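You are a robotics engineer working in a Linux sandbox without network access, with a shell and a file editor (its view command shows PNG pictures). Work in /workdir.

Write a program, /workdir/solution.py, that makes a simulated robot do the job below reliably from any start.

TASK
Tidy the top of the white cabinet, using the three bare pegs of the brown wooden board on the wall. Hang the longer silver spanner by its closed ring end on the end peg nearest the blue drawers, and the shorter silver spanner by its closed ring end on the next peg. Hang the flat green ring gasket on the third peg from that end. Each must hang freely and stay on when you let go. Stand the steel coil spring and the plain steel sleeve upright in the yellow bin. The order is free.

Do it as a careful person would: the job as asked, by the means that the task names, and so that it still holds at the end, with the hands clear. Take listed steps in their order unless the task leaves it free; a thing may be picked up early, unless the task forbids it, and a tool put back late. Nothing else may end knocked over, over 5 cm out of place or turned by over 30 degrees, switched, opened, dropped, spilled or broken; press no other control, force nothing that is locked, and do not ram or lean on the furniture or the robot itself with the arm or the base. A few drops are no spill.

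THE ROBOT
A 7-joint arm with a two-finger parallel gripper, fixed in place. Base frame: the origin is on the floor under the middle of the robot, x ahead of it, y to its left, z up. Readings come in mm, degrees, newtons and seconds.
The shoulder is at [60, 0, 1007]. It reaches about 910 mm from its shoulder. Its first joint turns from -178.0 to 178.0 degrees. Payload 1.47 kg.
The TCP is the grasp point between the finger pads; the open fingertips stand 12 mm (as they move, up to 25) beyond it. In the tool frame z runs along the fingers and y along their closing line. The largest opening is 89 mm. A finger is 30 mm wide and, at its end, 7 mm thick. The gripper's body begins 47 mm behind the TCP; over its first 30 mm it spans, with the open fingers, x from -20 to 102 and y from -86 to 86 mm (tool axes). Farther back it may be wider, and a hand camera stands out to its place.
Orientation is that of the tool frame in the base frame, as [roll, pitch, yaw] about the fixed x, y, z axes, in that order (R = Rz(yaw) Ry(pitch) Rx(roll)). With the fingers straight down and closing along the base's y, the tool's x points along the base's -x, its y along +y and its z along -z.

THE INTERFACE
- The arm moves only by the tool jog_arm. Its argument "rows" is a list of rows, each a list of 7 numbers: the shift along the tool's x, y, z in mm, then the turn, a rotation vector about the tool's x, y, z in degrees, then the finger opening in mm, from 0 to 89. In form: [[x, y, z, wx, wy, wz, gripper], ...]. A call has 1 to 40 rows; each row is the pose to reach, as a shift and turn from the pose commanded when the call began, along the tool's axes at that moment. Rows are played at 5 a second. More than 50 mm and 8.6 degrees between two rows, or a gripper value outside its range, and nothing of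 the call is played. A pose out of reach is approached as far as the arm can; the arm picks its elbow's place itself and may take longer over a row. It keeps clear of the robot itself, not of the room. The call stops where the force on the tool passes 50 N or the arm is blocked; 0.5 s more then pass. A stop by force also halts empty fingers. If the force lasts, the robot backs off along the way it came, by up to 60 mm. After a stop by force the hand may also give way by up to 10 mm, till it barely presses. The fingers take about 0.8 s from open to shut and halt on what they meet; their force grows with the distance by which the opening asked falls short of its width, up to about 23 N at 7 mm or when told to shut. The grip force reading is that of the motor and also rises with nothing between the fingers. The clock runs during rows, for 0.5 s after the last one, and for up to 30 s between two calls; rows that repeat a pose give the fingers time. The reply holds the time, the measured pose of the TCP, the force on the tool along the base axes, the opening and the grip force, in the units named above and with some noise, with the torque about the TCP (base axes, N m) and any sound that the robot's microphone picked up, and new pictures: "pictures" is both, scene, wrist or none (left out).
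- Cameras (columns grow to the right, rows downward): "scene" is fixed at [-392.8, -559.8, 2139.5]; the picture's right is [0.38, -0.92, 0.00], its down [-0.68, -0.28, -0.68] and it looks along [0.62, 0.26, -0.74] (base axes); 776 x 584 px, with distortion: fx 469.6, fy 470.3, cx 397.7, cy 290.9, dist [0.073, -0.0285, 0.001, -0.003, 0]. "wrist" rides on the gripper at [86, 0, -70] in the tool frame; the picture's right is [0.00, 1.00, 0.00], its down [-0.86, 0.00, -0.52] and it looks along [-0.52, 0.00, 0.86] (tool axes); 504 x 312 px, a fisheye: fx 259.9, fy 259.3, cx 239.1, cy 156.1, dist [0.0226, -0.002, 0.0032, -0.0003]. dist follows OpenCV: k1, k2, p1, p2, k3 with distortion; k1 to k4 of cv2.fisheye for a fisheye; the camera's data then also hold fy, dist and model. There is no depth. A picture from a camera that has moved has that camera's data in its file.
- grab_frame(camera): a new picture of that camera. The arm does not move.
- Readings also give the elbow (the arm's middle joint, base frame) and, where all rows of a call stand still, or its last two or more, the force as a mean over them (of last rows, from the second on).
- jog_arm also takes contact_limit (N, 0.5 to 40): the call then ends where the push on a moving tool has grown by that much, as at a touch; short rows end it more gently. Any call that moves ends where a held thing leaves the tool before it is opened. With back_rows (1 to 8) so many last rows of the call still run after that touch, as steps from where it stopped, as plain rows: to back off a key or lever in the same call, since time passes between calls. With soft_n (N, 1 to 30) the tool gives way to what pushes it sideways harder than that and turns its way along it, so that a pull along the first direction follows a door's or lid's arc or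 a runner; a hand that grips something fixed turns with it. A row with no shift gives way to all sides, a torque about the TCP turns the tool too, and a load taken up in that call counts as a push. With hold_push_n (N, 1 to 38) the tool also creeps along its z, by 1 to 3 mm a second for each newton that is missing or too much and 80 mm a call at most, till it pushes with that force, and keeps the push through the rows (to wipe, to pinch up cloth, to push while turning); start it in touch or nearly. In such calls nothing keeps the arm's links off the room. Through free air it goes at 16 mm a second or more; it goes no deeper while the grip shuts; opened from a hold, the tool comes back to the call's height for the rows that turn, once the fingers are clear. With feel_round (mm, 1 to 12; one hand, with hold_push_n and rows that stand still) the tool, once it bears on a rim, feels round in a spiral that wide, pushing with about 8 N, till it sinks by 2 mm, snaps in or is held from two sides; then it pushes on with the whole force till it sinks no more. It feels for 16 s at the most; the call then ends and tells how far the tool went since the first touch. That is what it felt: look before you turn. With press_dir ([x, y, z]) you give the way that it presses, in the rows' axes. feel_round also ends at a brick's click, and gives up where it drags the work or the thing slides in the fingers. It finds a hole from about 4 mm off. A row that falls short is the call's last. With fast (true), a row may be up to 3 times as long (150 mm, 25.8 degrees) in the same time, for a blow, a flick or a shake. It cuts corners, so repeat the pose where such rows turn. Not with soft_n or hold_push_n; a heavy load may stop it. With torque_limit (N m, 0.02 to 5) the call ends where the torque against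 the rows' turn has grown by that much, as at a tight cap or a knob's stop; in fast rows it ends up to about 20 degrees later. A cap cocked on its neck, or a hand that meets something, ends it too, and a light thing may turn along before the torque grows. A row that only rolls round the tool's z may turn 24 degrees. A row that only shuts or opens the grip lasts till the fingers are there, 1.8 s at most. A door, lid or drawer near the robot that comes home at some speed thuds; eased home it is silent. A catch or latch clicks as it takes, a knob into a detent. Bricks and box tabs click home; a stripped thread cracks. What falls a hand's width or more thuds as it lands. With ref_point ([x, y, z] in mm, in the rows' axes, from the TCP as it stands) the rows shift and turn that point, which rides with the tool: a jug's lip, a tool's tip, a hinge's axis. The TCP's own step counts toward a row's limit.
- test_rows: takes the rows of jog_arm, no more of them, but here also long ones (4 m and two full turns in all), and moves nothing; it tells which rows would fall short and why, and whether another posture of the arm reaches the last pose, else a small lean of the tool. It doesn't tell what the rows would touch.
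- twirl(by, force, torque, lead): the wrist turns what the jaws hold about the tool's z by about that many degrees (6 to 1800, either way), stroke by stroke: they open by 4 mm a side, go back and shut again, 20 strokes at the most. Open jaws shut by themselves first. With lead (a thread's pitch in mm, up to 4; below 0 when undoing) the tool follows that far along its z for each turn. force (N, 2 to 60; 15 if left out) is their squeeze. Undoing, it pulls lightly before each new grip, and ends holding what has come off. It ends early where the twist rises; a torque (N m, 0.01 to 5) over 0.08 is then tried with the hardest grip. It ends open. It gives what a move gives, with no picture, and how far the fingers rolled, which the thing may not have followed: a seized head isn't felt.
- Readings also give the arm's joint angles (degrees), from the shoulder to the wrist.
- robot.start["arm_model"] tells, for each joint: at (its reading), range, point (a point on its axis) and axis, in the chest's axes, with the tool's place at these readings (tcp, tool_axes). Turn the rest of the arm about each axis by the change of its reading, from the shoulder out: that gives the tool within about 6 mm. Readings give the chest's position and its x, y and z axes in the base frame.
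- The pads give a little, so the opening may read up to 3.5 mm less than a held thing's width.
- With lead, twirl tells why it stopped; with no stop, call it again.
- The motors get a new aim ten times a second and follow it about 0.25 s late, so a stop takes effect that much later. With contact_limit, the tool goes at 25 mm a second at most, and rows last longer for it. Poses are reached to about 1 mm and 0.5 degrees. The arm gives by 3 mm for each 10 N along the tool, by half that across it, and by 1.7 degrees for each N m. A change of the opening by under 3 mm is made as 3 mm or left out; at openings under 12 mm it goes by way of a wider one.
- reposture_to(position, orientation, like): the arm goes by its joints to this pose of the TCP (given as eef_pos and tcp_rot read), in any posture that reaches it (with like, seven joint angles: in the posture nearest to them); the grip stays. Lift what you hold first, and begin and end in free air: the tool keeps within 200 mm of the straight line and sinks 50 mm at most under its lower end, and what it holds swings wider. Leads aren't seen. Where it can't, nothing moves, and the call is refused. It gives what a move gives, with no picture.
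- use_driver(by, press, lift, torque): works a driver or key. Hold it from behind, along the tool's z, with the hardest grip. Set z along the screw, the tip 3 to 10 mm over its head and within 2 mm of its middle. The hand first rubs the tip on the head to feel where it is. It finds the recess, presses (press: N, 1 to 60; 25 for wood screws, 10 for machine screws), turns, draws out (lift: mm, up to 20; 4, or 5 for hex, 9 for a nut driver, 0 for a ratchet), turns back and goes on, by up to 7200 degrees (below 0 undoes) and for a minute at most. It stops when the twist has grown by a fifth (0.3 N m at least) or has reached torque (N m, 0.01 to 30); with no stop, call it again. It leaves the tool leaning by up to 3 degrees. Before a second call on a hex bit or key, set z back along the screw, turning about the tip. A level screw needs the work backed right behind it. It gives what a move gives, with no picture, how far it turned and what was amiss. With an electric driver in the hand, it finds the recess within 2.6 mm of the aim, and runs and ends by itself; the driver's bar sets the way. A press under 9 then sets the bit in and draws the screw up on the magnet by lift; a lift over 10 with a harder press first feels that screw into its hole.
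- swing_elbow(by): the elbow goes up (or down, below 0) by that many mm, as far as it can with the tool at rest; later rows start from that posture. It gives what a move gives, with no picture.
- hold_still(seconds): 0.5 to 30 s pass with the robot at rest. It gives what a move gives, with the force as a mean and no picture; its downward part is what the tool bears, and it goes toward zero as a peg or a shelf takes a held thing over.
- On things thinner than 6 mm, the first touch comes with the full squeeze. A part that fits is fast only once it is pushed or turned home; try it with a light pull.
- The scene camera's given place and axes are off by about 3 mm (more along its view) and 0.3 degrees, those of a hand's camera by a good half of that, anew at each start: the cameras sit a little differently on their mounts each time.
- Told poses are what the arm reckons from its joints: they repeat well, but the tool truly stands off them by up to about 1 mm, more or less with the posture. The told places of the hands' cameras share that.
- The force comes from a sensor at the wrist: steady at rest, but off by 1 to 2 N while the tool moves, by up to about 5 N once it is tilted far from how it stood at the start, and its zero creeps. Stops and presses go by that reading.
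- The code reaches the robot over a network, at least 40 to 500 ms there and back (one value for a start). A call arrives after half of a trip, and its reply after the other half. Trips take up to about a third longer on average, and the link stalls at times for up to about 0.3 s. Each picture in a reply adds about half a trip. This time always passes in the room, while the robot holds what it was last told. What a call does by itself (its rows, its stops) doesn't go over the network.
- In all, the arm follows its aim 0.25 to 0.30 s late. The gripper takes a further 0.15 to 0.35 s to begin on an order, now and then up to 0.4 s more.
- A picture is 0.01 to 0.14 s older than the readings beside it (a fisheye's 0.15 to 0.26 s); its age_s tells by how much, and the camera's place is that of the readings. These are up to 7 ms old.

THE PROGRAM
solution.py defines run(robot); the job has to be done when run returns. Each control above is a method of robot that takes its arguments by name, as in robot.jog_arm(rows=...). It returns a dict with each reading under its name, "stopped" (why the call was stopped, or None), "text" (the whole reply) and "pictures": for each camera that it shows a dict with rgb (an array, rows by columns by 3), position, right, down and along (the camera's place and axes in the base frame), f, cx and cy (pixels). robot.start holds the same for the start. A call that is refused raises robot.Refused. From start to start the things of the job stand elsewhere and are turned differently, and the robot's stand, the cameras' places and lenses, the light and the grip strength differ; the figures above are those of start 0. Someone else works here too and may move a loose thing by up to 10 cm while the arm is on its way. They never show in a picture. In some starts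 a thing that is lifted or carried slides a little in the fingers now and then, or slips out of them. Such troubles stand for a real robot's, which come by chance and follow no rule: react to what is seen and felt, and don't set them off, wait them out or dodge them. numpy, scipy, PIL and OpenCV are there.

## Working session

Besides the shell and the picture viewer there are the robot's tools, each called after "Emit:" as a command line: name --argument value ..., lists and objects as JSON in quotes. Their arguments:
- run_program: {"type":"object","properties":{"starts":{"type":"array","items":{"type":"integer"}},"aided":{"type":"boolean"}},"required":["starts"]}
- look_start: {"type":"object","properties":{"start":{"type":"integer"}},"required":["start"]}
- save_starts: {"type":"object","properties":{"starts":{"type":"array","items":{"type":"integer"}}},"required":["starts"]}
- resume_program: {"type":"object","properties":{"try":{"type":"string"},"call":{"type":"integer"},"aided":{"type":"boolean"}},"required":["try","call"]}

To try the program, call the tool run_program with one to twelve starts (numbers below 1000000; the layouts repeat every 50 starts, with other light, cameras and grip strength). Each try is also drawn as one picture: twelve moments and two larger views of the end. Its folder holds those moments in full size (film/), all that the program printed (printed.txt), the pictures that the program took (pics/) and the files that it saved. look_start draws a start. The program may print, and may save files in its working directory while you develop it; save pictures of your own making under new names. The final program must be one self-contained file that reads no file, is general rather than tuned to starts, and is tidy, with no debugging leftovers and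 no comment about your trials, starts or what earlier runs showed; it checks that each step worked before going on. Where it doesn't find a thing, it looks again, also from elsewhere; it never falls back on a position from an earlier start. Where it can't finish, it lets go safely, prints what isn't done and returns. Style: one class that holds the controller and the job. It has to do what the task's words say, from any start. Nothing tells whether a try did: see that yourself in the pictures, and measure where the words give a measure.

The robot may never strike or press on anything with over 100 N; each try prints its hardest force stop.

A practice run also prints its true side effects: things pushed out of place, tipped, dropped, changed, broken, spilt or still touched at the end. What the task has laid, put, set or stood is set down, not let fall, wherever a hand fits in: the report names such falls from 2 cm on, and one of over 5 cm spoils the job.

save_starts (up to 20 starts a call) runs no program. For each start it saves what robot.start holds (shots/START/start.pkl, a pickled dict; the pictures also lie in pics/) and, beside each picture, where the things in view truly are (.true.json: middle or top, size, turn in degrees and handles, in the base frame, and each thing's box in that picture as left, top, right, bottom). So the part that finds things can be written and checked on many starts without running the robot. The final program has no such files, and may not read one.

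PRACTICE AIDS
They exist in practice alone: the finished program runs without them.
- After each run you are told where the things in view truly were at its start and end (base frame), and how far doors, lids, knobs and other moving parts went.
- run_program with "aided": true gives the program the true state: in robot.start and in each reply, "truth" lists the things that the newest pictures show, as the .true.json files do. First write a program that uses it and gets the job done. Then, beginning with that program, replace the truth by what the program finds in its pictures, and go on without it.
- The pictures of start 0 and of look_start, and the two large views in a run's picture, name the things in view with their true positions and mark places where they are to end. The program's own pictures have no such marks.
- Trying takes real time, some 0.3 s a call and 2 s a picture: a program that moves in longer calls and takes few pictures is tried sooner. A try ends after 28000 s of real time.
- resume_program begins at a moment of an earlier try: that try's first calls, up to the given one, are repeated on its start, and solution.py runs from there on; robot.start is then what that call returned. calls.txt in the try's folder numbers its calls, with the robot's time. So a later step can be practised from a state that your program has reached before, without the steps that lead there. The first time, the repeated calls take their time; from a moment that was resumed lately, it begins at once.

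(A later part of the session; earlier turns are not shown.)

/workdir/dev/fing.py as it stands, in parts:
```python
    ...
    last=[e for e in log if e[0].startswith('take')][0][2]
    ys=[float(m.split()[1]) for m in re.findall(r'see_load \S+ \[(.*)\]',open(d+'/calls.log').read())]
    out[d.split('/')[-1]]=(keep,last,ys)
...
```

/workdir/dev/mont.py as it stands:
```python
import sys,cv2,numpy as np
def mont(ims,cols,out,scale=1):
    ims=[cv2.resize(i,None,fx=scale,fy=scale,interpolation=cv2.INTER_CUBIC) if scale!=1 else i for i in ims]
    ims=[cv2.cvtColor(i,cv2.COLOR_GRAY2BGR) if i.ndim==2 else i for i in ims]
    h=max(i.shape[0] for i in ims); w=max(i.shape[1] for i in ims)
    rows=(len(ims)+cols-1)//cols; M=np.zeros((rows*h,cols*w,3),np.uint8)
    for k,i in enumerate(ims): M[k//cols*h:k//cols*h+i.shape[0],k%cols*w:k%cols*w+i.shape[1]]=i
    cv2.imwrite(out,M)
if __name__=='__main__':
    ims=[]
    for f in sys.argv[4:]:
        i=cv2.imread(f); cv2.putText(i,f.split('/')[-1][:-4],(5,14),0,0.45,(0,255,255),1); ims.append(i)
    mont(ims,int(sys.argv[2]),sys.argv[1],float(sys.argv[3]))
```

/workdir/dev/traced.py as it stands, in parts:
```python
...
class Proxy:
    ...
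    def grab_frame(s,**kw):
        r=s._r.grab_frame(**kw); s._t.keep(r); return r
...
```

```bash
cd /workdir && ls runs/031_start31 && cat runs/031_start31/printed.txt && sed -n 1,400p runs/031_start31/calls.txt | cut -c1-220 | sed -n 150,200p; cat /tmp/pm.py; cat dev/traced.py
```

```text
calls.txt
film
film.png
pics
printed.txt
solution.py
Setback: the sleeve left the fingers.
Setback: the sleeve is not found.
Setback: the sleeve is not found.
Setback: the sleeve is not seen where it was.
Setback: the sleeve is not found.
Setback: the sleeve is not found.
Setback: the sleeve is not found.
Not done: the sleeve is not standing in the bin.
The job could not be seen through.
150 254.6 s grab_frame
151 257.0 s reposture_to
152 258.1 s hold_still
153 258.2 s grab_frame
154 266.6 s jog_arm
155 267.7 s hold_still
156 267.8 s grab_frame
157 271.7 s jog_arm
158 273.5 s jog_arm
159 279.0 s jog_arm
160 280.1 s hold_still
161 280.2 s grab_frame
162 288.0 s reposture_to
163 289.0 s reposture_to
164 290.5 s jog_arm
165 291.6 s hold_still
166 291.7 s grab_frame
167 300.2 s jog_arm
168 301.3 s hold_still
169 301.4 s grab_frame
170 305.1 s jog_arm
171 306.2 s hold_still
172 306.3 s grab_frame
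173 307.5 s jog_arm
174 309.6 s jog_arm
175 313.9 s jog_arm
176 316.6 s jog_arm
177 319.0 s jog_arm
178 320.8 s reposture_to
179 322.3 s reposture_to
180 323.8 s reposture_to
181 324.9 s hold_still
182 325.0 s grab_frame
183 327.0 s reposture_to
184 328.4 s reposture_to
185 329.5 s hold_still
186 329.6 s grab_frame
187 331.2 s reposture_to
188 332.3 s hold_still
189 332.4 s grab_frame
190 334.2 s reposture_to
191 335.3 s hold_still
192 335.4 s grab_frame
193 337.2 s reposture_to
194 338.3 s hold_still
195 338.4 s grab_frame
196 353.9 s reposture_to
197 355.0 s hold_still
198 355.1 s grab_frame
199 364.1 s reposture_to
200 365.2 s hold_still
import sys,glob,cv2; sys.path.insert(0,'/workdir/dev')
from mont import mont
d=glob.glob(f'/workdir/runs/{sys.argv[1]}')[0]; lo,hi=int(sys.argv[2]),int(sys.argv[3]); ims=[]
for f in sorted(glob.glob(d+'/pics/*_wrist.png')):
    n=int(f.split('/')[-1][:3])
    if lo<=n<=hi: im=cv2.imread(f); cv2.putText(im,str(n),(5,305),0,0.6,(0,255,255),2); ims.append(im)
mont(ims,3 if len(ims)<10 else 4,'/tmp/m.png',1); print(len(ims))
"""Runs the real program and logs; truth, if given, is only logged and compared."""
import sys,os,time,pickle,traceback; sys.path.insert(0,'/workdir/dev')
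os.environ['OMP_NUM_THREADS']='1'
from off import *
from lib import room_of
np.set_printoptions(precision=1,suppress=True,linewidth=200)
def stack(): return '>'.join(f.name for f in traceback.extract_stack() if f.filename.endswith('main.py') and f.name not in('run','tidy','call','put_away','take_next','<lambda>','<genexpr>','<listcomp>'))
class Proxy:
    def __init__(s,robot,t): s._r,s._t=robot,t
    def __getattr__(s,n): return getattr(s._r,n)
    def grab_frame(s,**kw):
        r=s._r.grab_frame(**kw); s._t.keep(r); return r
class Traced(Tidier):
    def __init__(s,robot):
        s.log=[('start',robot.start,None)]; s.out=open('calls.log','w'); s.truth={}; s.first={}; super().__init__(Proxy(robot,s))
        s.room=room_of(robot.start['truth']) if 'truth' in robot.start else None
    def note(s,*a): print(*a,file=s.out,flush=True)
    def call(s,control,**kw):
        t0=time.time()
        try: return super().call(control,**kw)
        except s.robot.Refused as e: s.note('REFUSED',str(e)[:100]); raise
        finally:
            r=s.reading; s.log.append((stack(),r,s.state()))
            if control!='hold_still' or r['stopped']: s.note(len(s.log)-1,stack(),control[:3],len(kw.get('rows',())),'t',r['time'],'at',s.pose[0],'q',np.round(r['joint angles']).astype(int),'F',r['force'],'w',r['gripper_width'],r['stopped'] or '',r.get('sound') or '','real %.1f'%(time.time()-t0))
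    def keep(s,r):
        s.log.append((stack(),{**s.reading,**r},s.state())); s.note(len(s.log)-1,stack(),list(r['pictures']))
        for k,n in NAMES.items():
            for x in r.get('truth',[]):
                if x['name']==n:
                    old=s.truth.get(k); s.truth[k]=x
                    if old and not (s.load and s.load.thing is getattr(s,k)) and not s.first.pop(k,0) and np.linalg.norm(np.subtract(old['centre'],x['centre']))>8: s.note('   TRUTH moved',k,old['centre'],x['centre'],'tilt',x['tilt'])
        if s.load: s.first[[k for k in NAMES if getattr(s,k) is s.load.thing][0]]=1
    def state(s): return dict(base_at=s.base_at.copy(),base_axes=s.base_axes.copy(),mount=s.mount.copy(),clutter=list(s.clutter),load=s.load and (s.load.thing.name,s.load.hold.offset,s.load.hold.frame),things={x.name:(None if x.at is None else np.array(x.at),x.yaw) for x in s.things+[s.bin]},tilts={x.name:x.tilt for x in s.things},done={x.name:x.done for x in s.things})
    def fit(s,*a,**k):
        v,sc=super().fit(*a,**k); st=stack()
        if 'locate' not in st: s.note('   fit',st,'%.2f'%sc,v)
        return v,sc
    def locate(s,th,views,*a):
        f=super().locate(th,views,*a); k=[k for k in NAMES if getattr(s,k) is th][0]
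        err=''
        if k in s.truth and th.kind=='tube':
            x=s.truth[k]; c=s.base_at+s.base_axes@np.array(x['centre']); mid=f.at+turn(UP,f.yaw)@turn(Y,f.tilt)[:,2]*th.height/2
            err=f"tilt {f.tilt:.0f}/{x['tilt']} err {mid-c}"+(f" {(f.yaw-x['yaw']-bearing(s.base_axes[:,0]))%180-90:.0f}" if f.tilt else '')
        elif k in s.truth: T=true_pose(s,k,s.truth[k]); err=f'err {f.at-T[0]}'+(f' {(f.yaw-T[1]+180)%360-180:.1f}' if th.kind in('spanner','bin') else '')
        s.note('   locate',stack(),k,len(views),'%.2f'%f.score,f.at,'%.0f'%f.yaw,err); return f
    def see_slide(s,v):
        th=s.load.thing; k=[k for k in NAMES if getattr(s,k) is th][0]; x=s.truth.get(k); at,fr=s.pose; ax=fr@s.load.hold.frame.T
        if x: s.note('   slide true',(s.base_at+s.base_axes@np.array(x['centre'])-at)@ax+s.load.hold.offset-UP*th.height/2,'tilt',x['tilt'])
        super().see_slide(v)
    def take(s,p):
        s.note('PLAN',p.thing.name,'tilt %.0f'%np.degrees(np.arccos(np.clip(-p.hold.frame[2,2],-1,1)))+('e' if abs(p.hold.frame[2,1])>.5 else 'f' if p.hold.frame[1,1]>0 else ''),'LYING' if p.thing.tilt else '','cost %.0f'%p.hold.cost,'merit %.0f'%p.merit,'park' if p.later else ''); super().take(p)
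    def save(s): pickle.dump(s.log,open('log.pkl','wb'))
import main
def run(robot,cls=Traced):
    s=cls(robot); t0=time.time()
    def say(*a):
        print(*a,f'[{len(s.log)}]'); s.note('SAY',*a)
        if time.time()-t0>3300: raise RuntimeError('too long')
    main.print=say
    try: s.run()
    finally: s.save(); print('real %.0fs robot %.0fs calls %d'%(time.time()-t0,s.reading['time'],len(s.log)))
```

```bash
cd /workdir && cat runs/031_start39/printed.txt; cat runs/031_start33/printed.txt; ls runs | tail -30; grep -c "left the fingers" runs/0[2-3]*/printed.txt | grep -v ":0"
```

```text
Setback: the ring gasket left the fingers.
Setback: the coil spring left the fingers.
Setback: the sleeve left the fingers.
Setback: the ring gasket is not found.
Setback: the ring gasket is not found.
Setback: the ring gasket is not found.
Not done: the ring gasket is not hanging on its peg.
The job could not be seen through.
Setback: the shorter spanner left the fingers.
Setback: the sleeve left the fingers.
Setback: the coil spring left the fingers.
Setback: the coil spring can't be taken.
Setback: the coil spring can't be taken.
Setback: the coil spring can't be taken.
Not done: the coil spring is not standing in the bin.
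The job could not be seen through.
022_start75
023_start23
024_start23
025_start75
026_start75
027_start75
028_start26
029_start23
030_start50
030_start52
030_start54
030_start57
030_start59
030_start61
030_start72
030_start78
031_start30
031_start31
031_start32
031_start33
031_start34
031_start35
031_start36
031_start37
031_start38
031_start39
032_start31
032_start32
032_start33
032_start39
runs/020_start15/printed.txt:2
runs/020_start16/printed.txt:4
runs/020_start19/printed.txt:1
runs/021_start23/printed.txt:2
runs/021_start24/printed.txt:1
runs/021_start26/printed.txt:1
runs/022_start13/printed.txt:2
runs/022_start23/printed.txt:1
runs/022_start24/printed.txt:1
runs/022_start26/printed.txt:3
runs/022_start67/printed.txt:1
runs/028_start26/printed.txt:1
runs/029_start23/printed.txt:1
runs/030_start57/printed.txt:3
runs/030_start61/printed.txt:3
runs/031_start31/printed.txt:1
runs/031_start33/printed.txt:3
runs/031_start34/printed.txt:1
runs/031_start39/printed.txt:3
runs/032_start31/printed.txt:1
```

```bash
cd /workdir && for f in runs/0[2-3]*/calls.log; do grep -B4 -H "SAY Setback: the .* left the fingers" $f | grep -vE "fit|locate" | cut -c1-260 | sed 's/runs\///; s/\/calls.log//' | tail -n 100 | awk '{print}' | grep -B1 "SAY" | grep -v "^--" ; done | sed -E "s/q \[[^]]*\]//" | cut -c1-230
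```

```text
020_start15-154 take>back_out>jog jog 20 t 252.4 at [ 107.1 -685.6 1031.7]  F [0.4, 0.3, 0.0] w 24.3 stopped in row 11: the held thing left the tool; the commanded pose is now the measured one  real 3.2
020_start15:SAY Setback: the sleeve left the fingers.
020_start15-186 take>back_out>jog jog 17 t 300.0 at [  54.8 -654.  1049. ]  F [0.3, 0.1, -0.3] w 26.0 stopped in row 13: the held thing left the tool; the commanded pose is now the measured one  real 3.2
020_start15:SAY Setback: the sleeve left the fingers.
020_start16-145 take>back_out>jog jog 31 t 262.0 at [  92.8 -727.5 1055. ]  F [0.3, 0.2, -0.8] w 0.0 stopped in row 28: the held thing left the tool; the commanded pose is now the measured one  real 6.4
020_start16:SAY Setback: the sleeve left the fingers.
020_start16-180 take>back_out>jog jog 30 t 337.0 at [  92.  -797.2 1038.3]  F [0.1, -0.2, -0.7] w 31.9 stopped in row 30: the held thing left the tool; the commanded pose is now the measured one  real 10.5
020_start16:SAY Setback: the coil spring left the fingers.
020_start16-245 park>set_down>go_in>jog jog 7 t 481.7 at [ -75.4 -762.1 1019.3]  F [-0.3, -0.1, -0.7] w 39.1 stopped in row 4: the held thing left the tool; the commanded pose is now the measured one  real 3.1
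020_start16:SAY Setback: the coil spring left the fingers.
020_start16-335 park>set_down>travel>get_to>sweep>sweep rep 0 t 680.5 at [  19.7 -713.7 1036.7]  F [0.1, 0.1, -1.2] w 9.6 the held thing left the tool; the commanded pose is now the measured one  real 3.2
020_start16:SAY Setback: the sleeve left the fingers.
020_start19-102 hang>travel>get_to>sweep>sweep>sweep>sweep rep 0 t 169.2 at [ -91.1 -713.8 1219.5]  F [-1.7, 1.0, -2.4] w 0.0 the held thing left the tool; the commanded pose is now the measured one  real 2.
020_start19:SAY Setback: the shorter spanner left the fingers.
021_start23-119 hang>travel>get_to>sweep>sweep rep 0 t 190.4 at [-271.8 -154.6 1412.1]  F [-1.1, 1.1, -1.8] w 0.0 the held thing left the tool; the commanded pose is now the measured one  real 2.2
021_start23:SAY Setback: the ring gasket left the fingers.
021_start23-218 stand_in_bin>set_down>go_in>jog jog 20 t 359.5 at [ 136.9 -987.8 1018.9]  F [-1.2, 0.9, -1.4] w 27.6 stopped in row 15: the held thing left the tool; the commanded pose is now the measured one  real
021_start23:SAY Setback: the coil spring left the fingers.
021_start24-203 take>back_out>jog jog 16 t 387.4 at [  64.  -811.5 1050.8]  F [1.3, 0.3, 0.0] w 30.5 stopped in row 14: the held thing left the tool; the commanded pose is now the measured one  real 4.4
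021_start24:SAY Setback: the sleeve left the fingers.
021_start26-128 hang>travel>get_to>sweep>sweep rep 0 t 278.9 at [ -66.3 -755.8 1174.7]  F [-0.4, -0.1, -0.4] w 0.0 the held thing left the tool; the commanded pose is now the measured one  real 3.5
021_start26:SAY Setback: the ring gasket left the fingers.
022_start13-109 hang>travel>get_to>sweep>sweep>sweep>sweep rep 0 t 206.2 at [ -55.3 -752.3 1188.4]  F [1.2, 1.5, 0.4] w 8.0   real 3.1
022_start13:SAY Setback: the ring gasket left the fingers.
022_start13-212 stand_in_bin>set_down>travel>get_to>sweep rep 0 t 392.4 at [  23.9 -890.5 1065. ]  F [-1.7, -2.4, -0.3] w 18.0 the held thing left the tool; the commanded pose is now the measured one  real 5.2
022_start13:SAY Setback: the sleeve left the fingers.
022_start23-174 take>back_out>jog jog 11 t 287.3 at [ -25.2 -988.3 1026.2]  F [-0.7, 0.8, -0.9] w 25.6 stopped in row 7: the held thing left the tool; the commanded pose is now the measured one  real 4.4
022_start23:SAY Setback: the coil spring left the fingers.
022_start24-113 hang>travel>get_to>sweep>sweep rep 0 t 226.0 at [ -31.1 -750.6 1089.8]  F [-2.6, 0.3, -2.0] w 0.0 the held thing left the tool; the commanded pose is now the measured one  real 4.5
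022_start24:SAY Setback: the ring gasket left the fingers.
022_start26-121 hang>travel>get_to>sweep>sweep rep 0 t 249.8 at [ -33.4 -604.9 1291.1]  F [4.8, 3.0, -2.3] w 0.0 the held thing left the tool; the commanded pose is now the measured one  real 3.6
022_start26:SAY Setback: the ring gasket left the fingers.
022_start26-485 stand_in_bin>set_down>travel>get_to>sweep rep 0 t 1258.4 at [   4.4 -850.  1102.9]  F [-2.4, -0.9, -1.0] w 17.2 the held thing left the tool; the commanded pose is now the measured one  real 5.6
022_start26:SAY Setback: the sleeve left the fingers.
022_start26-533 park>set_down>go_in>jog jog 6 t 1389.8 at [ -97.7 -819.2 1019.9]  F [0.3, -0.3, -0.1] w 32.8 stopped in row 3: the held thing left the tool; the commanded pose is now the measured one  real 4
022_start26:SAY Setback: the sleeve left the fingers.
022_start67-208 hang>shift>jog jog 19 t 387.9 at [-217.1  -62.9 1368. ]  F [-0.1, 0.5, -0.7] w 24.8   real 10.3
022_start67-SAY Setback: the peg did not bear the ring gasket.
022_start67-209 back_out>jog jog 19 t 388.9 at [-216.1  -71.  1382.7]  F [0.3, 0.5, -1.2] w 0.0 stopped in row 2: the held thing left the tool; the commanded pose is now the measured one  real 2.2
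022_start67:SAY Setback: the ring gasket left the fingers.
028_start26-23 take>back_out>jog jog 11 t 304.6 at [ -26.4 -602.3 1019.9]  F [0.1, 0.1, -0.2] w 0.0 stopped in row 11: the held thing left the tool; the commanded pose is now the measured one  real 4.9
028_start26:SAY Setback: the ring gasket left the fingers.
029_start23-124 take>back_out>jog jog 11 t 582.4 at [ -40.8 -913.  1035.1]  F [-1.4, 0.9, 0.2] w 22.8 stopped in row 11: the held thing left the tool; the commanded pose is now the measured one  real 2.4
029_start23:SAY Setback: the coil spring left the fingers.
030_start57-154 take>back_out>jog jog 15 t 304.9 at [  82.4 -784.9 1024.2]  F [-0.2, -0.3, 0.2] w 30.7 stopped in row 9: the held thing left the tool; the commanded pose is now the measured one  real 3.7
030_start57:SAY Setback: the sleeve left the fingers.
030_start57-246 take>back_out>jog jog 27 t 508.8 at [  96.2 -805.1 1030.2]  F [0.8, 0.2, -0.3] w 31.1 stopped in row 25: the held thing left the tool; the commanded pose is now the measured one  real 8.7
030_start57:SAY Setback: the coil spring left the fingers.
030_start57-282 park>set_down>travel>get_to>sweep>sweep rep 0 t 579.5 at [ -47.2 -791.9 1076.2]  F [1.0, -1.6, -1.4] w 24.1 the held thing left the tool; the commanded pose is now the measured one  real 2.5
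030_start57:SAY Setback: the coil spring left the fingers.
030_start61-81 hang>travel>get_to>sweep>sweep>sweep rep 0 t 174.2 at [ -62.5 -728.5 1099.2]  F [-0.9, 0.5, 0.6] w 0.0 the held thing left the tool; the commanded pose is now the measured one  real 2.2
030_start61:SAY Setback: the shorter spanner left the fingers.
030_start61-190 take>back_out>jog jog 28 t 416.8 at [ 244.7 -798.4  986. ]  F [0.1, -0.4, -0.2] w 20.8 stopped in row 5: the held thing left the tool; the commanded pose is now the measured one  real 2.3
030_start61:SAY Setback: the coil spring left the fingers.
030_start61-222 take>back_out>jog jog 27 t 498.6 at [ 216.6 -806.1 1008.3]  F [0.1, -0.5, -0.1] w 24.8 stopped in row 8: the held thing left the tool; the commanded pose is now the measured one  real 3.6
030_start61:SAY Setback: the coil spring left the fingers.
032_start31-124 hang>travel>get_to>sweep>in_halves>sweep rep 0 t 206.1 at [ -61.9 -684.8 1137. ]  F [4.6, -0.1, 1.3] w 0.0 the held thing left the tool; the commanded pose is now the measured one  real 1.3
032_start31:SAY Setback: the ring gasket left the fingers.
```

```bash
cd /workdir && sed -n 85,130p runs/031_start39/calls.txt | tr '\n' ';'; ls runs/031_start39/pics | grep wrist.png | tr '\n' ' '; ls runs/031_start39/film
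```

```text
85 162.5 s reposture_to;86 164.4 s reposture_to;87 165.6 s hold_still;88 165.8 s grab_frame;89 168.0 s jog_arm;90 169.2 s hold_still;91 169.3 s grab_frame;92 170.5 s jog_arm;93 171.5 s jog_arm;94 176.8 s jog_arm;95 178.6 s jog_arm;96 180.7 s jog_arm;97 182.7 s jog_arm;98 183.8 s hold_still;99 184.0 s grab_frame;100 185.9 s reposture_to;101 188.9 s reposture_to;102 191.0 s jog_arm;103 192.2 s hold_still;104 192.4 s grab_frame;105 195.5 s jog_arm;106 196.7 s hold_still;107 196.9 s grab_frame;108 199.6 s jog_arm;109 200.8 s hold_still;110 201.0 s grab_frame;111 202.2 s jog_arm;112 203.9 s jog_arm;113 207.1 s jog_arm;114 210.8 s jog_arm;115 212.0 s hold_still;116 212.1 s grab_frame;117 214.2 s reposture_to;118 215.7 s reposture_to;119 217.2 s reposture_to;120 218.7 s reposture_to;121 220.4 s reposture_to;122 223.4 s jog_arm;123 226.1 s reposture_to;124 228.8 s reposture_to;125 229.9 s hold_still;126 230.1 s grab_frame;127 232.1 s reposture_to;128 233.9 s reposture_to;129 235.1 s hold_still;130 235.3 s grab_frame;000_wrist.png 006_wrist.png 009_wrist.png 014_wrist.png 019_wrist.png 024_wrist.png 028_wrist.png 032_wrist.png 037_wrist.png 041_wrist.png 045_wrist.png 052_wrist.png 063_wrist.png 068_wrist.png 078_wrist.png 084_wrist.png 088_wrist.png 091_wrist.png 098_wrist.png 108_wrist.png 111_wrist.png 120_wrist.png 126_wrist.png 129_wrist.png 133_wrist.png 140_wrist.png 151_wrist.png 155_wrist.png 160_wrist.png 163_wrist.png 167_wrist.png 173_wrist.png 176_wrist.png 183_wrist.png 189_wrist.png 192_wrist.png 195_wrist.png 205_wrist.png 210_wrist.png 214_wrist.png 217_wrist.png 220_wrist.png 225_wrist.png 231_wrist.png 237_wrist.png 240_wrist.png 243_wrist.png 249_wrist.png 252_wrist.png 255_wrist.png 261_wrist.png 266_wrist.png 270_wrist.png 273_wrist.png 278_wrist.png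 286_wrist.png 290_wrist.png 293_wrist.png 303_wrist.png 309_wrist.png 315_wrist.png 321_wrist.png 324_wrist.png 327_wrist.png 339_wrist.png 344_wrist.png 347_wrist.png 350_wrist.png 356_wrist.png 359_wrist.png 362_wrist.png 367_wrist.png 374_wrist.png 377_wrist.png 381_wrist.png 384_wrist.png 387_wrist.png 392_wrist.png 396_wrist.png 401_wrist.png 405_wrist.png 408_wrist.png 412_wrist.png 415_wrist.png 418_wrist.png 422_wrist.png 426_wrist.png 433_wrist.png 00_0s.png
01_24s.png
02_67s.png
03_98s.png
04_127s.png
05_164s.png
06_223s.png
07_278s.png
08_352s.png
09_440s.png
10_579s.png
11_704s.png
```

View /workdir/runs/031_start39/film.png

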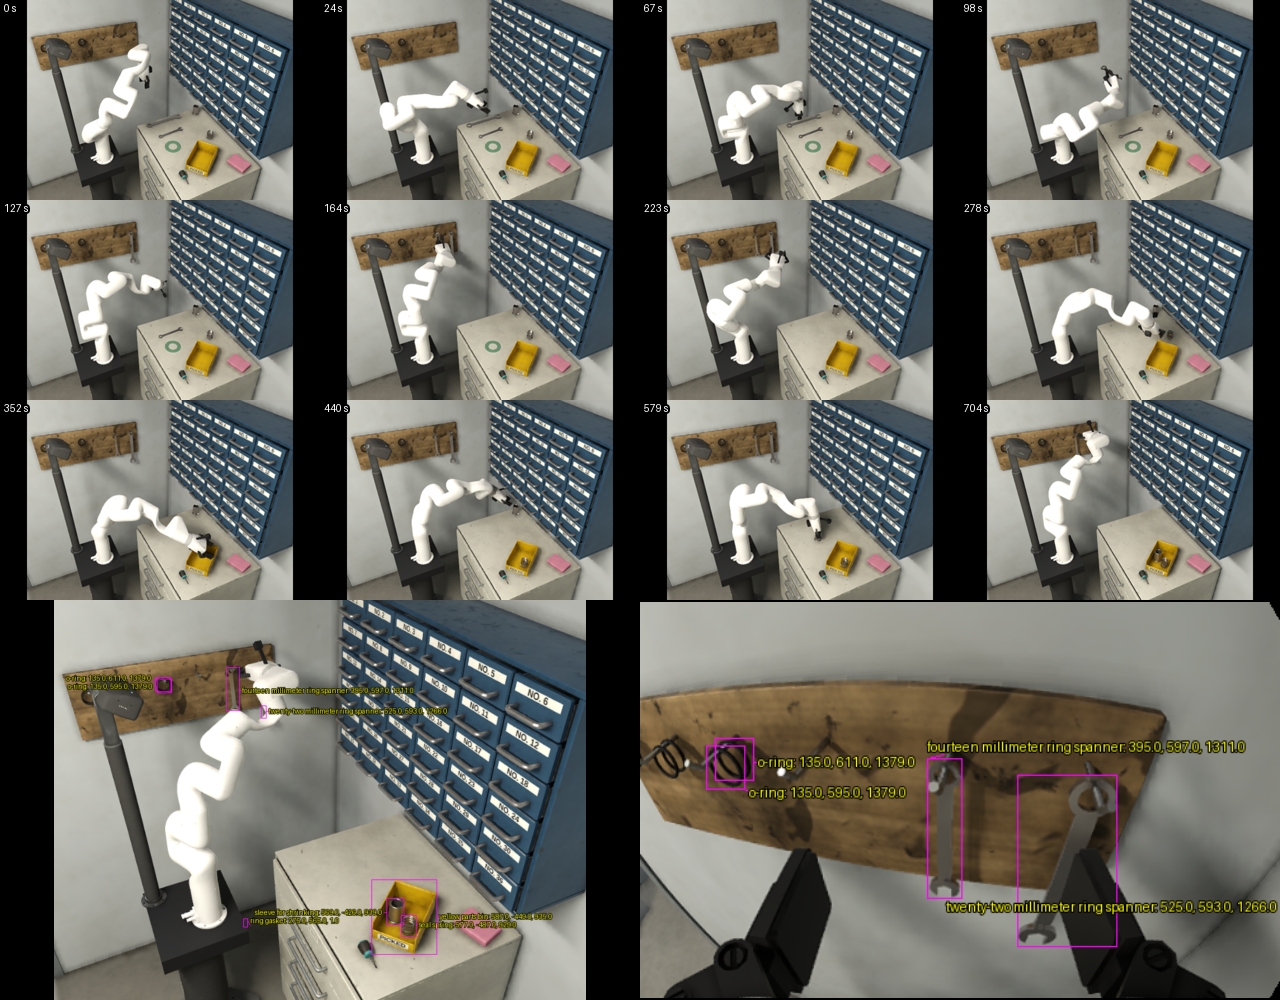

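```bash
cd /workdir && cp solution.py /tmp/stub.py && cat > solution.py <<'E'
import numpy as np, cv2
def run(robot):
    r=robot.start
    print({k:r[k] for k in ('time','eef_pos','tcp_rot','gripper_width','stopped','joint angles')}); print(r['text'][:400])
    for i in range(2):
        for c in ('wrist','scene'):
            g=robot.grab_frame(camera=c)
            print(g['time'],c,[(x['name'],x['centre'],x.get('tilt')) for x in g.get('truth',[]) if 'gasket' in x['name']])
        h=robot.hold_still(seconds=0.5); print(h['gripper_width'],h['stopped'],h.get('sound'))
E
```

```text
(no output)
```

Emit:
resume_program --try "031_start39" --call 121 --aided true

```text
start 39: the program crashed; ended at 221 s after 1 calls; force stops 0; side effects: hung gasket on the floor; picture: runs/033_start39/film.png
truly, at the start (base frame, mm): twenty-two millimeter ring spanner middle [543.0, 11.0, 903.0], turned 0.0 degrees; seal ring board sixth peg top [525.0, 594.0, 1404.0], turned -90.0 degrees; fourteen millimeter ring spanner middle [528.0, -129.0, 903.0], turned 3.0 degrees; seal ring board fifth peg top [395.0, 594.0, 1404.0], turned -90.0 degrees; ring gasket middle [479.0, -255.0, 901.0], turned -173.0 degrees; seal ring board fourth peg top [265.0, 594.0, 1404.0], turned -90.0 degrees; seal spring middle [754.0, -288.0, 925.0], turned 102.0 degrees; yellow parts bin middle [587.0, -449.0, 935.0], turned -52.0 degrees; sleeve for shrinking middle [807.0, -9.0, 935.0], turned 92.0 degrees; o-ring drawer bank number thirty-one drawer middle [733.0, 88.0, 1251.0], slid to 0.0 (shut 0.0, open 158.0); o-ring drawer bank number twenty-five drawer middle [733.0, 88.0, 1346.0], slid to 0.0 (shut 0.0, open 158.0); o-ring drawer bank number thirty-two drawer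 middle [733.0, -67.0, 1251.0], slid to 0.0 (shut 0.0, open 158.0); o-ring drawer bank number twenty-six drawer middle [733.0, -67.0, 1346.0], slid to 0.0 (shut 0.0, open 158.0); o-ring drawer bank number nineteen drawer middle [733.0, 88.0, 1441.0], slid to 0.0 (shut 0.0, open 158.0); o-ring drawer bank number twenty drawer middle [733.0, -67.0, 1441.0], slid to 0.0 (shut 0.0, open 158.0); o-ring drawer bank number thirteen drawer middle [733.0, 88.0, 1536.0], slid to 0.0 (shut 0.0, open 158.0)
truly, at the end (base frame, mm): twenty-two millimeter ring spanner middle [525.0, 593.0, 1266.0], turned 0.0 degrees; seal ring board sixth peg top [525.0, 594.0, 1404.0], turned -90.0 degrees; fourteen millimeter ring spanner middle [395.0, 597.0, 1311.0], turned 179.0 degrees; seal ring board fifth peg top [395.0, 594.0, 1404.0], turned -90.0 degrees; ring gasket middle [275.0, 565.0, 1.0], turned 83.0 degrees; seal ring board fourth peg top [265.0, 594.0, 1404.0], turned -90.0 degrees; seal spring middle [754.0, -288.0, 925.0], turned 102.0 degrees; yellow parts bin middle [587.0, -449.0, 935.0], turned -52.0 degrees; sleeve for shrinking middle [807.0, -9.0, 935.0], turned 92.0 degrees; o-ring drawer bank number nineteen drawer middle [733.0, 88.0, 1441.0], slid to 0.0 (shut 0.0, open 158.0); o-ring drawer bank number twenty-five drawer middle [733.0, 88.0, 1346.0], slid to 0.0 (shut 0.0, open 158.0); o-ring drawer bank number thirteen drawer middle [733.0, 88.0, 1536.0], slid to 0.0 (shut 0.0, open 158.0); o-ring drawer bank number thirty-one drawer middle [733.0, 88.0, 1251.0], slid to 0.0 (shut 0.0, open 158.0); o-ring drawer bank number seven drawer middle [733.0, 88.0, 1631.0], slid to 0.0 (shut 0.0, open 158.0); o-ring drawer bank number twenty drawer middle [733.0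, -67.0, 1441.0], slid to 0.0 (shut 0.0, open 158.0); o-ring drawer bank number twenty-six drawer middle [733.0, -67.0, 1346.0], slid to 0.0 (shut 0.0, open 158.0)
truly, parts that move: o-ring drawer bank number thirty-one drawer slides from 0 (shut) to 158 (open) mm: 0 at the start, 0 to 0 on the way, 0 at the end; o-ring drawer bank number twenty-five drawer slides from 0 (shut) to 158 (open) mm: 0 at the start, 0 to 0 on the way, 0 at the end; o-ring drawer bank number thirty-two drawer slides from 0 (shut) to 158 (open) mm: 0 at the start, 0 to 0 on the way, 0 at the end; o-ring drawer bank number twenty-six drawer slides from 0 (shut) to 158 (open) mm: 0 at the start, 0 to 0 on the way, 0 at the end; o-ring drawer bank number nineteen drawer slides from 0 (shut) to 158 (open) mm: 0 at the start, 0 to 0 on the way, 0 at the end; o-ring drawer bank number twenty drawer slides from 0 (shut) to 158 (open) mm: 0 at the start, 0 to 0 on the way, 0 at the end; o-ring drawer bank number thirteen drawer slides from 0 (shut) to 158 (open) mm: 0 at the start, 0 to 0 on the way, 0 at the end; o-ring drawer bank number thirty-three drawer slides from 0 (shut) to 158 (open) mm: 0 at the start, 0 to 0 on the way, 0 at the end
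{'time': 220.4, 'eef_pos': [437.4, 256.4, 1398.2], 'tcp_rot': [-36.5, -56.8, -72.7], 'gripper_width': 0.0, 'stopped': 'the held thing left the tool; the commanded pose is now the measured one', 'joint angles': [32.3, -34.4, -10.2, 128.9, 124.2, 50.8, -100.4]}
time: 220.4
eef_pos: [437.4, 256.4, 1398.2]
tcp_rot: [-36.5, -56.8, -72.7]
force: [-1.8, 13.6, 1.5]
wrist_torque: [0.51, 0.08, -0.52]
gripper_width: 0.0
finger_force: 19.8
joint angles: [32.3, -34.4, -10.2, 128.9, 124.2, 50.8, -100.4]
elbow: [-39.0, -72.8, 1277.9]
chest position: [-0.8, 1.4, 1007.0]
chest axes: [[1.0, 0.0009, 0.0006], [-0.0009, 1.0, -0.0012], [-0.0006, 0.0012, 1.0]]
heard: thud, t
Traceback (most recent call last):
  File "solution.py", line 8, in run
    print(g['time'],c,[(x['name'],x['centre'],x.get('tilt')) for x in g.get('truth',[]) if 'gasket' in x['name']])
          ~^^^^^^^^
KeyError: 'time'
```

```bash
cd /workdir && cat > /tmp/rep.py <<'E'
import glob,re,numpy as np
rows=[]
for f in glob.glob('runs/03[02]*/calls.log'):
    prev=None
    for l in open(f):
        m=re.match(r'(\d+) (\S+) (\w+) (\d+) t ([\d.]+) at \[([^\]]*)\] q \[([^\]]*)\]',l)
        if not m:
            prev=None if not l.startswith('  ') else prev; continue
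        n,st,c,_,t,at,q=m.groups(); cur=(int(n),float(t),np.array(at.split(),float),np.array(q.split(),float),c)
        if prev and c=='rep' and prev[4]=='rep' and prev[0]==cur[0]-1: rows.append((np.abs(cur[3]-prev[3]).max(),np.linalg.norm(cur[2]-prev[2]),cur[1]-prev[1]))
        prev=cur
r=np.array(sorted(rows)); print(len(r))
for lo,hi in ((0,5),(5,10),(10,15),(15,20),(20,30),(30,40),(40,50),(50,70),(70,90),(90,120),(120,160)):
    s=r[(r[:,0]>=lo)&(r[:,0]<hi)]
    if len(s): print(lo,hi,len(s),'dist',np.median(s[:,1]).round(),'t',np.percentile(s[:,2],[0,10,50,90]).round(1))
E
python /tmp/rep.py; grep -E "hang>travel" runs/032_start39/calls.log | cut -c1-200 | tail -12
```

```text
482
0 5 1 dist 47.0 t [1.4 1.4 1.4 1.4]
5 10 31 dist 25.0 t [0.9 1.  1.2 1.8]
10 15 69 dist 36.0 t [1.  1.  1.3 1.6]
15 20 38 dist 40.0 t [1.1 1.1 1.4 1.8]
20 30 88 dist 92.0 t [1.2 1.3 1.6 2. ]
30 40 50 dist 213.0 t [1.4 1.5 1.8 2.5]
40 50 65 dist 335.0 t [1.6 1.7 2.1 2.9]
50 70 70 dist 280.0 t [1.8 2.  2.3 3.2]
70 90 37 dist 285.0 t [2.2 2.3 2.7 3. ]
90 120 30 dist 218.0 t [2.6 2.7 3.1 3.7]
120 160 3 dist 355.0 t [3.2 3.2 3.4 3.6]
50 hang>travel>get_to>sweep rep 0 t 91.6 at [  -1.2 -122.  1354.1] q [  31   15    5   80  103   56 -102] F [1.1, 3.0, -2.0] w 22.4   real 2.6
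80 hang>travel>get_to>sweep>in_halves>sweep rep 0 t 145.1 at [ -24.3 -681.  1098.1] q [ 69  -5 -98 107  45  94  53] F [1.0, 1.9, -0.7] w 15.0   real 4.2
81 hang>travel>get_to>sweep>in_halves>sweep>in_halves>sweep rep 0 t 147.0 at [ -40.2 -680.9 1162.3] q [  74  -22 -101  106   53  101   10] F [1.2, 2.7, -0.3] w 15.0   real 1.9
82 hang>travel>get_to>sweep>in_halves>sweep>in_halves>sweep>in_halves>sweep rep 0 t 148.3 at [ -47.7 -694.2 1187.2] q [  77  -31 -103  106   57  104  -11] F [1.0, 2.9, -0.5] w 15.0   real 1.7
83 hang>travel>get_to>sweep>in_halves>sweep>in_halves>sweep>in_halves>sweep rep 0 t 149.7 at [ -52.9 -716.7 1203.3] q [  81  -37 -108  105   63  109  -34] F [1.7, 3.3, 0.2] w 15.0   real 1.4
84 hang>travel>get_to>sweep>in_halves>sweep rep 0 t 151.6 at [ -29.3 -438.2 1401.4] q [ 69 -22 -59 104  86  77 -72] F [1.5, 3.2, -0.2] w 15.0   real 2.0
85 hang>travel>get_to>sweep>in_halves>sweep rep 0 t 153.4 at [-131.3 -122.1 1360.5] q [  59   -6  -13  102  110   46 -110] F [0.9, 3.3, 0.1] w 15.0   real 1.9
115 hang>travel>get_to>sweep>in_halves>sweep>in_halves>sweep rep 0 t 202.2 at [  -4.  -728.4 1160.5] q [  5 -22 -25 118  29  59 -42] F [1.5, 1.1, -0.1] w 25.9   real 2.4
116 hang>travel>get_to>sweep>in_halves>sweep>in_halves>sweep rep 0 t 203.7 at [ -30.1 -692.  1294.7] q [ 23 -42 -37 127  58  46 -57] F [2.7, 3.1, 0.4] w 25.2   real 1.7
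117 hang>travel>get_to>sweep>in_halves>sweep>in_halves>sweep>in_halves>sweep rep 0 t 204.9 at [ -46.6 -706.8 1325.5] q [ 30 -51 -42 131  75  42 -65] F [2.5, 3.5, 0.6] w 25.2   real 1.4
118 hang>travel>get_to>sweep>in_halves>sweep>in_halves>sweep>in_halves>sweep rep 0 t 206.4 at [ -50.7 -724.9 1321.4] q [ 14 -42 -40 136 100  60 -70] F [2.6, 3.9, 0.9] w 25.2   real 1.5
119 hang>travel>get_to>sweep rep 0 t 208.5 at [-302.9 -150.9 1400.5] q [  46  -28   14  122  141   42 -128] F [1.4, 3.2, 1.0] w 25.2   real 2.8
```

```bash
cd /workdir && cat > solution.py <<'E'
import numpy as np, cv2
from scipy.spatial.transform import Rotation as R
def run(robot):
    r=robot.start
    print({k:r[k] for k in ('time','eef_pos','tcp_rot','gripper_width','stopped','joint angles')})
    p0=np.array(r['eef_pos']); F=R.from_euler('xyz',r['tcp_rot'],degrees=True)
    p1=np.array([437.4, 256.4, 1398.2]); G=R.from_euler('xyz',[-36.5, -56.8, -72.7],degrees=True)
    print('z',F.as_matrix()[:,2],G.as_matrix()[:,2])
    n=int(np.linalg.norm(p1-p0)*1.3/25)+1
    rows=[[*F.inv().apply((p1-p0)*1.3*k/n),*((F.inv()*G).as_rotvec(degrees=True)*min(1.3*k/n,1)),0] for k in range(1,n+1)]
    r=robot.jog_arm(rows=rows); print(n,r['text'][:600])
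    for i in range(2):
        for c in ('wrist','scene'):
            g=robot.grab_frame(camera=c)
            print(c,[(x['name'],x['centre'],x.get('tilt')) for x in g.get('truth',[]) if 'gasket' in x['name']])
        h=robot.hold_still(seconds=0.5); print(h['gripper_width'],h['stopped'],h.get('sound'))
E
```

```text
(no output)
```

Emit:
resume_program --try "031_start39" --call 120 --aided true

```text
start 39: the program ran to its end; ended at 224 s after 7 calls; force stops 0; side effects: hung gasket on the floor; picture: runs/034_start39/film.png
truly, at the start (base frame, mm): twenty-two millimeter ring spanner middle [543.0, 11.0, 903.0], turned 0.0 degrees; seal ring board sixth peg top [525.0, 594.0, 1404.0], turned -90.0 degrees; fourteen millimeter ring spanner middle [528.0, -129.0, 903.0], turned 3.0 degrees; seal ring board fifth peg top [395.0, 594.0, 1404.0], turned -90.0 degrees; ring gasket middle [479.0, -255.0, 901.0], turned -173.0 degrees; seal ring board fourth peg top [265.0, 594.0, 1404.0], turned -90.0 degrees; seal spring middle [754.0, -288.0, 925.0], turned 102.0 degrees; yellow parts bin middle [587.0, -449.0, 935.0], turned -52.0 degrees; sleeve for shrinking middle [807.0, -9.0, 935.0], turned 92.0 degrees; o-ring drawer bank number thirty-one drawer middle [733.0, 88.0, 1251.0], slid to 0.0 (shut 0.0, open 158.0); o-ring drawer bank number twenty-five drawer middle [733.0, 88.0, 1346.0], slid to 0.0 (shut 0.0, open 158.0); o-ring drawer bank number thirty-two drawer middle [733.0, -67.0, 1251.0], slid to 0.0 (shut 0.0, open 158.0); o-ring drawer bank number twenty-six drawer middle [733.0, -67.0, 1346.0], slid to 0.0 (shut 0.0, open 158.0); o-ring drawer bank number nineteen drawer middle [733.0, 88.0, 1441.0], slid to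 0.0 (shut 0.0, open 158.0); o-ring drawer bank number twenty drawer middle [733.0, -67.0, 1441.0], slid to 0.0 (shut 0.0, open 158.0); o-ring drawer bank number thirteen drawer middle [733.0, 88.0, 1536.0], slid to 0.0 (shut 0.0, open 158.0)
truly, at the end (base frame, mm): twenty-two millimeter ring spanner middle [525.0, 593.0, 1266.0], turned 0.0 degrees; seal ring board sixth peg top [525.0, 594.0, 1404.0], turned -90.0 degrees; fourteen millimeter ring spanner middle [395.0, 597.0, 1311.0], turned 179.0 degrees; seal ring board fifth peg top [395.0, 594.0, 1404.0], turned -90.0 degrees; ring gasket middle [380.0, 250.0, 1.0], turned -171.0 degrees; seal ring board fourth peg top [265.0, 594.0, 1404.0], turned -90.0 degrees; seal spring middle [754.0, -288.0, 925.0], turned 102.0 degrees; yellow parts bin middle [587.0, -449.0, 935.0], turned -52.0 degrees; sleeve for shrinking middle [807.0, -9.0, 935.0], turned 92.0 degrees; o-ring drawer bank number twenty-five drawer middle [733.0, 88.0, 1346.0], slid to 0.0 (shut 0.0, open 158.0); o-ring drawer bank number nineteen drawer middle [733.0, 88.0, 1441.0], slid to 0.0 (shut 0.0, open 158.0); o-ring drawer bank number thirty-one drawer middle [733.0, 88.0, 1251.0], slid to 0.0 (shut 0.0, open 158.0); o-ring drawer bank number twenty-six drawer middle [733.0, -67.0, 1346.0], slid to 0.0 (shut 0.0, open 158.0); o-ring drawer bank number twenty drawer middle [733.0, -67.0, 1441.0], slid to 0.0 (shut 0.0, open 158.0); o-ring drawer bank number thirteen drawer middle [733.0, 88.0, 1536.0], slid to 0.0 (shut 0.0, open 158.0); o-ring drawer bank number thirty-two drawer middle [733.0, -67.0, 1251.0], slid to 0.0 (shut 0.0, open 158.0)
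truly, parts that move: o-ring drawer bank number thirty-one drawer slides from 0 (shut) to 158 (open) mm: 0 at the start, 0 to 0 on the way, 0 at the end; o-ring drawer bank number twenty-five drawer slides from 0 (shut) to 158 (open) mm: 0 at the start, 0 to 0 on the way, 0 at the end; o-ring drawer bank number thirty-two drawer slides from 0 (shut) to 158 (open) mm: 0 at the start, 0 to 0 on the way, 0 at the end; o-ring drawer bank number twenty-six drawer slides from 0 (shut) to 158 (open) mm: 0 at the start, 0 to 0 on the way, 0 at the end; o-ring drawer bank number nineteen drawer slides from 0 (shut) to 158 (open) mm: 0 at the start, 0 to 0 on the way, 0 at the end; o-ring drawer bank number twenty drawer slides from 0 (shut) to 158 (open) mm: 0 at the start, 0 to 0 on the way, 0 at the end; o-ring drawer bank number thirteen drawer slides from 0 (shut) to 158 (open) mm: 0 at the start, 0 to 0 on the way, 0 at the end; o-ring drawer bank number thirty-three drawer slides from 0 (shut) to 158 (open) mm: 0 at the start, 0 to 0 on the way, 0 at the end
{'time': 218.7, 'eef_pos': [474.6, -88.9, 1321.6], 'tcp_rot': [-59.8, -36.0, -71.6], 'gripper_width': 25.2, 'stopped': None, 'joint angles': [14.4, -41.6, -40.1, 136.4, 100.4, 60.0, -70.0]}
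z [0.7267624  0.5533595  0.40695169] [0.36788762 0.81909445 0.44016245]
19 time: 220.7
eef_pos: [456.2, 76.8, 1357.6]
tcp_rot: [-49.7, -45.8, -70.7]
force: [2.4, 4.0, 1.1]
wrist_torque: [0.12, -0.04, -0.07]
gripper_width: 0.0
finger_force: 19.6
joint angles: [18.8, -44.4, -22.0, 139.8, 114.0, 56.1, -84.2]
elbow: [-95.0, -72.9, 1250.0]
joints allow a turn about the tool's z of: [360.0, -100.0]
chest position: [-0.0, -0.0, 1007.0]
chest axes: [[1.0, -0.0001, 0.0], [0.0001, 1.0, 0.0], [0.0, 0.0, 1.0]]
stopped in row 8: the held thing left the tool; the commanded pose is now the measured one
wrist [('ring gasket', [378.0, 250.0, 14.0], 167)]
scene [('ring gasket', [380.0, 250.0, 1.0], 180)]
0.0 None None
wrist [('ring gasket', [380.0, 250.0, 1.0], 180)]
scene [('ring gasket', [380.0, 250.0, 1.0], 180)]
0.0 None None
```

```bash
cd /workdir && cat > solution.py <<'E'
import numpy as np, cv2
from scipy.spatial.transform import Rotation as R
def run(robot):
    r=robot.start
    p0=np.array(r['eef_pos']); F=R.from_euler('xyz',r['tcp_rot'],degrees=True)
    print(F.as_matrix().round(2))
    for i in range(22):
        g=robot.grab_frame(camera='wrist')
        x=[x for x in g.get('truth',[]) if 'gasket' in x['name']]
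        print(i,x and (F.inv().apply(np.array(x[0]['centre'])-p0).round(1),x[0].get('tilt')))
        if not x and i>3: break
    h=robot.hold_still(seconds=0.5); print(h['time'],h['gripper_width'],h['stopped'],h.get('sound'))
E
```

```text
(no output)
```

Emit:
resume_program --try "031_start39" --call 120 --aided true

```text
start 39: the program ran to its end; ended at 225 s after 23 calls; force stops 0; side effects: hung gasket is still touched; picture: runs/035_start39/film.png
truly, at the start (base frame, mm): twenty-two millimeter ring spanner middle [543.0, 11.0, 903.0], turned 0.0 degrees; seal ring board sixth peg top [525.0, 594.0, 1404.0], turned -90.0 degrees; fourteen millimeter ring spanner middle [528.0, -129.0, 903.0], turned 3.0 degrees; seal ring board fifth peg top [395.0, 594.0, 1404.0], turned -90.0 degrees; ring gasket middle [479.0, -255.0, 901.0], turned -173.0 degrees; seal ring board fourth peg top [265.0, 594.0, 1404.0], turned -90.0 degrees; seal spring middle [754.0, -288.0, 925.0], turned 102.0 degrees; yellow parts bin middle [587.0, -449.0, 935.0], turned -52.0 degrees; sleeve for shrinking middle [807.0, -9.0, 935.0], turned 92.0 degrees; o-ring drawer bank number thirty-one drawer middle [733.0, 88.0, 1251.0], slid to 0.0 (shut 0.0, open 158.0); o-ring drawer bank number twenty-five drawer middle [733.0, 88.0, 1346.0], slid to 0.0 (shut 0.0, open 158.0); o-ring drawer bank number thirty-two drawer middle [733.0, -67.0, 1251.0], slid to 0.0 (shut 0.0, open 158.0); o-ring drawer bank number twenty-six drawer middle [733.0, -67.0, 1346.0], slid to 0.0 (shut 0.0, open 158.0); o-ring drawer bank number nineteen drawer middle [733.0, 88.0, 1441.0], slid to 0.0 (shut 0.0, open 158.0); o-ring drawer bank number twenty drawer middle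 [733.0, -67.0, 1441.0], slid to 0.0 (shut 0.0, open 158.0); o-ring drawer bank number thirteen drawer middle [733.0, 88.0, 1536.0], slid to 0.0 (shut 0.0, open 158.0)
truly, at the end (base frame, mm): twenty-two millimeter ring spanner middle [525.0, 593.0, 1266.0], turned 0.0 degrees; seal ring board sixth peg top [525.0, 594.0, 1404.0], turned -90.0 degrees; fourteen millimeter ring spanner middle [395.0, 597.0, 1311.0], turned 179.0 degrees; seal ring board fifth peg top [395.0, 594.0, 1404.0], turned -90.0 degrees; ring gasket middle [518.0, -88.0, 1301.0], turned 108.0 degrees; seal ring board fourth peg top [265.0, 594.0, 1404.0], turned -90.0 degrees; seal spring middle [754.0, -288.0, 925.0], turned 102.0 degrees; yellow parts bin middle [587.0, -449.0, 935.0], turned -52.0 degrees; sleeve for shrinking middle [807.0, -9.0, 935.0], turned 92.0 degrees; o-ring drawer bank number twenty-six drawer middle [733.0, -67.0, 1346.0], slid to 0.0 (shut 0.0, open 158.0); o-ring drawer bank number thirty-two drawer middle [733.0, -67.0, 1251.0], slid to 0.0 (shut 0.0, open 158.0); o-ring drawer bank number twenty drawer middle [733.0, -67.0, 1441.0], slid to 0.0 (shut 0.0, open 158.0); o-ring drawer bank number twenty-seven drawer middle [733.0, -222.0, 1346.0], slid to 0.0 (shut 0.0, open 158.0); o-ring drawer bank number thirty-three drawer middle [733.0, -222.0, 1251.0], slid to 0.0 (shut 0.0, open 158.0); o-ring drawer bank number twenty-five drawer middle [733.0, 88.0, 1346.0], slid to 0.0 (shut 0.0, open 158.0); o-ring drawer bank number twenty-one drawer middle [733.0, -222.0, 1441.0], slid to 0.0 (shut 0.0, open 158.0)
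truly, parts that move: o-ring drawer bank number thirty-one drawer slides from 0 (shut) to 158 (open) mm: 0 at the start, 0 to 0 on the way, 0 at the end; o-ring drawer bank number twenty-five drawer slides from 0 (shut) to 158 (open) mm: 0 at the start, 0 to 0 on the way, 0 at the end; o-ring drawer bank number thirty-two drawer slides from 0 (shut) to 158 (open) mm: 0 at the start, 0 to 0 on the way, 0 at the end; o-ring drawer bank number twenty-six drawer slides from 0 (shut) to 158 (open) mm: 0 at the start, 0 to 0 on the way, 0 at the end; o-ring drawer bank number nineteen drawer slides from 0 (shut) to 158 (open) mm: 0 at the start, 0 to 0 on the way, 0 at the end; o-ring drawer bank number twenty drawer slides from 0 (shut) to 158 (open) mm: 0 at the start, 0 to 0 on the way, 0 at the end; o-ring drawer bank number thirteen drawer slides from 0 (shut) to 158 (open) mm: 0 at the start, 0 to 0 on the way, 0 at the end; o-ring drawer bank number twenty-seven drawer slides from 0 (shut) to 158 (open) mm: 0 at the start, 0 to 0 on the way, 0 at the end
[[ 0.26  0.64  0.73]
 [-0.77 -0.32  0.55]
 [ 0.59 -0.7   0.41]]
0 (array([-1.7, 41.8, 23.7]), 114)
1 (array([-1.7, 41.8, 23.7]), 114)
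2 (array([-1.7, 41.8, 23.7]), 114)
3 (array([-1.7, 41.8, 23.7]), 114)
4 (array([-1.7, 41.8, 23.7]), 114)
5 (array([-1.7, 41.8, 23.7]), 114)
6 (array([-1.7, 41.8, 23.7]), 114)
7 (array([-1.7, 41.8, 23.7]), 114)
8 (array([-1.7, 41.8, 23.7]), 114)
9 (array([-1.7, 41.8, 23.7]), 114)
10 (array([-1.7, 41.8, 23.7]), 114)
11 (array([-1.7, 41.8, 23.7]), 114)
12 (array([-1.7, 41.8, 23.7]), 114)
13 (array([-1.7, 41.8, 23.7]), 114)
14 (array([-1.7, 41.8, 23.7]), 114)
15 (array([-1.7, 41.8, 23.7]), 114)
16 (array([-1.7, 41.8, 23.7]), 114)
17 (array([-1.7, 41.8, 23.7]), 114)
18 (array([-1.7, 41.8, 23.7]), 114)
19 (array([-1.7, 41.8, 23.7]), 114)
20 (array([-1.7, 41.8, 23.7]), 114)
21 (array([-1.7, 41.8, 23.7]), 114)
225.4 25.2 None None
```

```bash
cd /workdir && cat > solution.py <<'E'
import numpy as np, cv2
from scipy.spatial.transform import Rotation as R
OPEN=22
def run(robot):
    r=robot.start
    def pose(r): return np.array(r['eef_pos']),R.from_euler('xyz',r['tcp_rot'],degrees=True)
    r=robot.jog_arm(rows=[[0,0,0,0,0,0,OPEN]]*4); print(r['gripper_width'],r['finger_force'])
    p0,F=pose(r)
    p1=np.array([437.4, 256.4, 1398.2]); G=R.from_euler('xyz',[-36.5, -56.8, -72.7],degrees=True)
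    n=int(np.linalg.norm(p1-p0)*1.2/25)+1
    rows=[[*F.inv().apply((p1-p0)*1.2*k/n),*((F.inv()*G).as_rotvec(degrees=True)*min(1.2*k/n,1)),OPEN] for k in range(1,n+1)]
    r=robot.jog_arm(rows=rows); print(n,r['time'],r['eef_pos'],r['gripper_width'],r['finger_force'],r['stopped'])
    p0,F=pose(r)
    for i in range(2):
        for c in ('wrist','scene'):
            g=robot.grab_frame(camera=c)
            print(c,[(x['centre'],F.inv().apply(np.array(x['centre'])-p0).round(1),x.get('tilt')) for x in g.get('truth',[]) if 'gasket' in x['name']])
        h=robot.hold_still(seconds=0.5); print(h['gripper_width'],h['stopped'],h.get('sound'))
E
```

```text
(no output)
```

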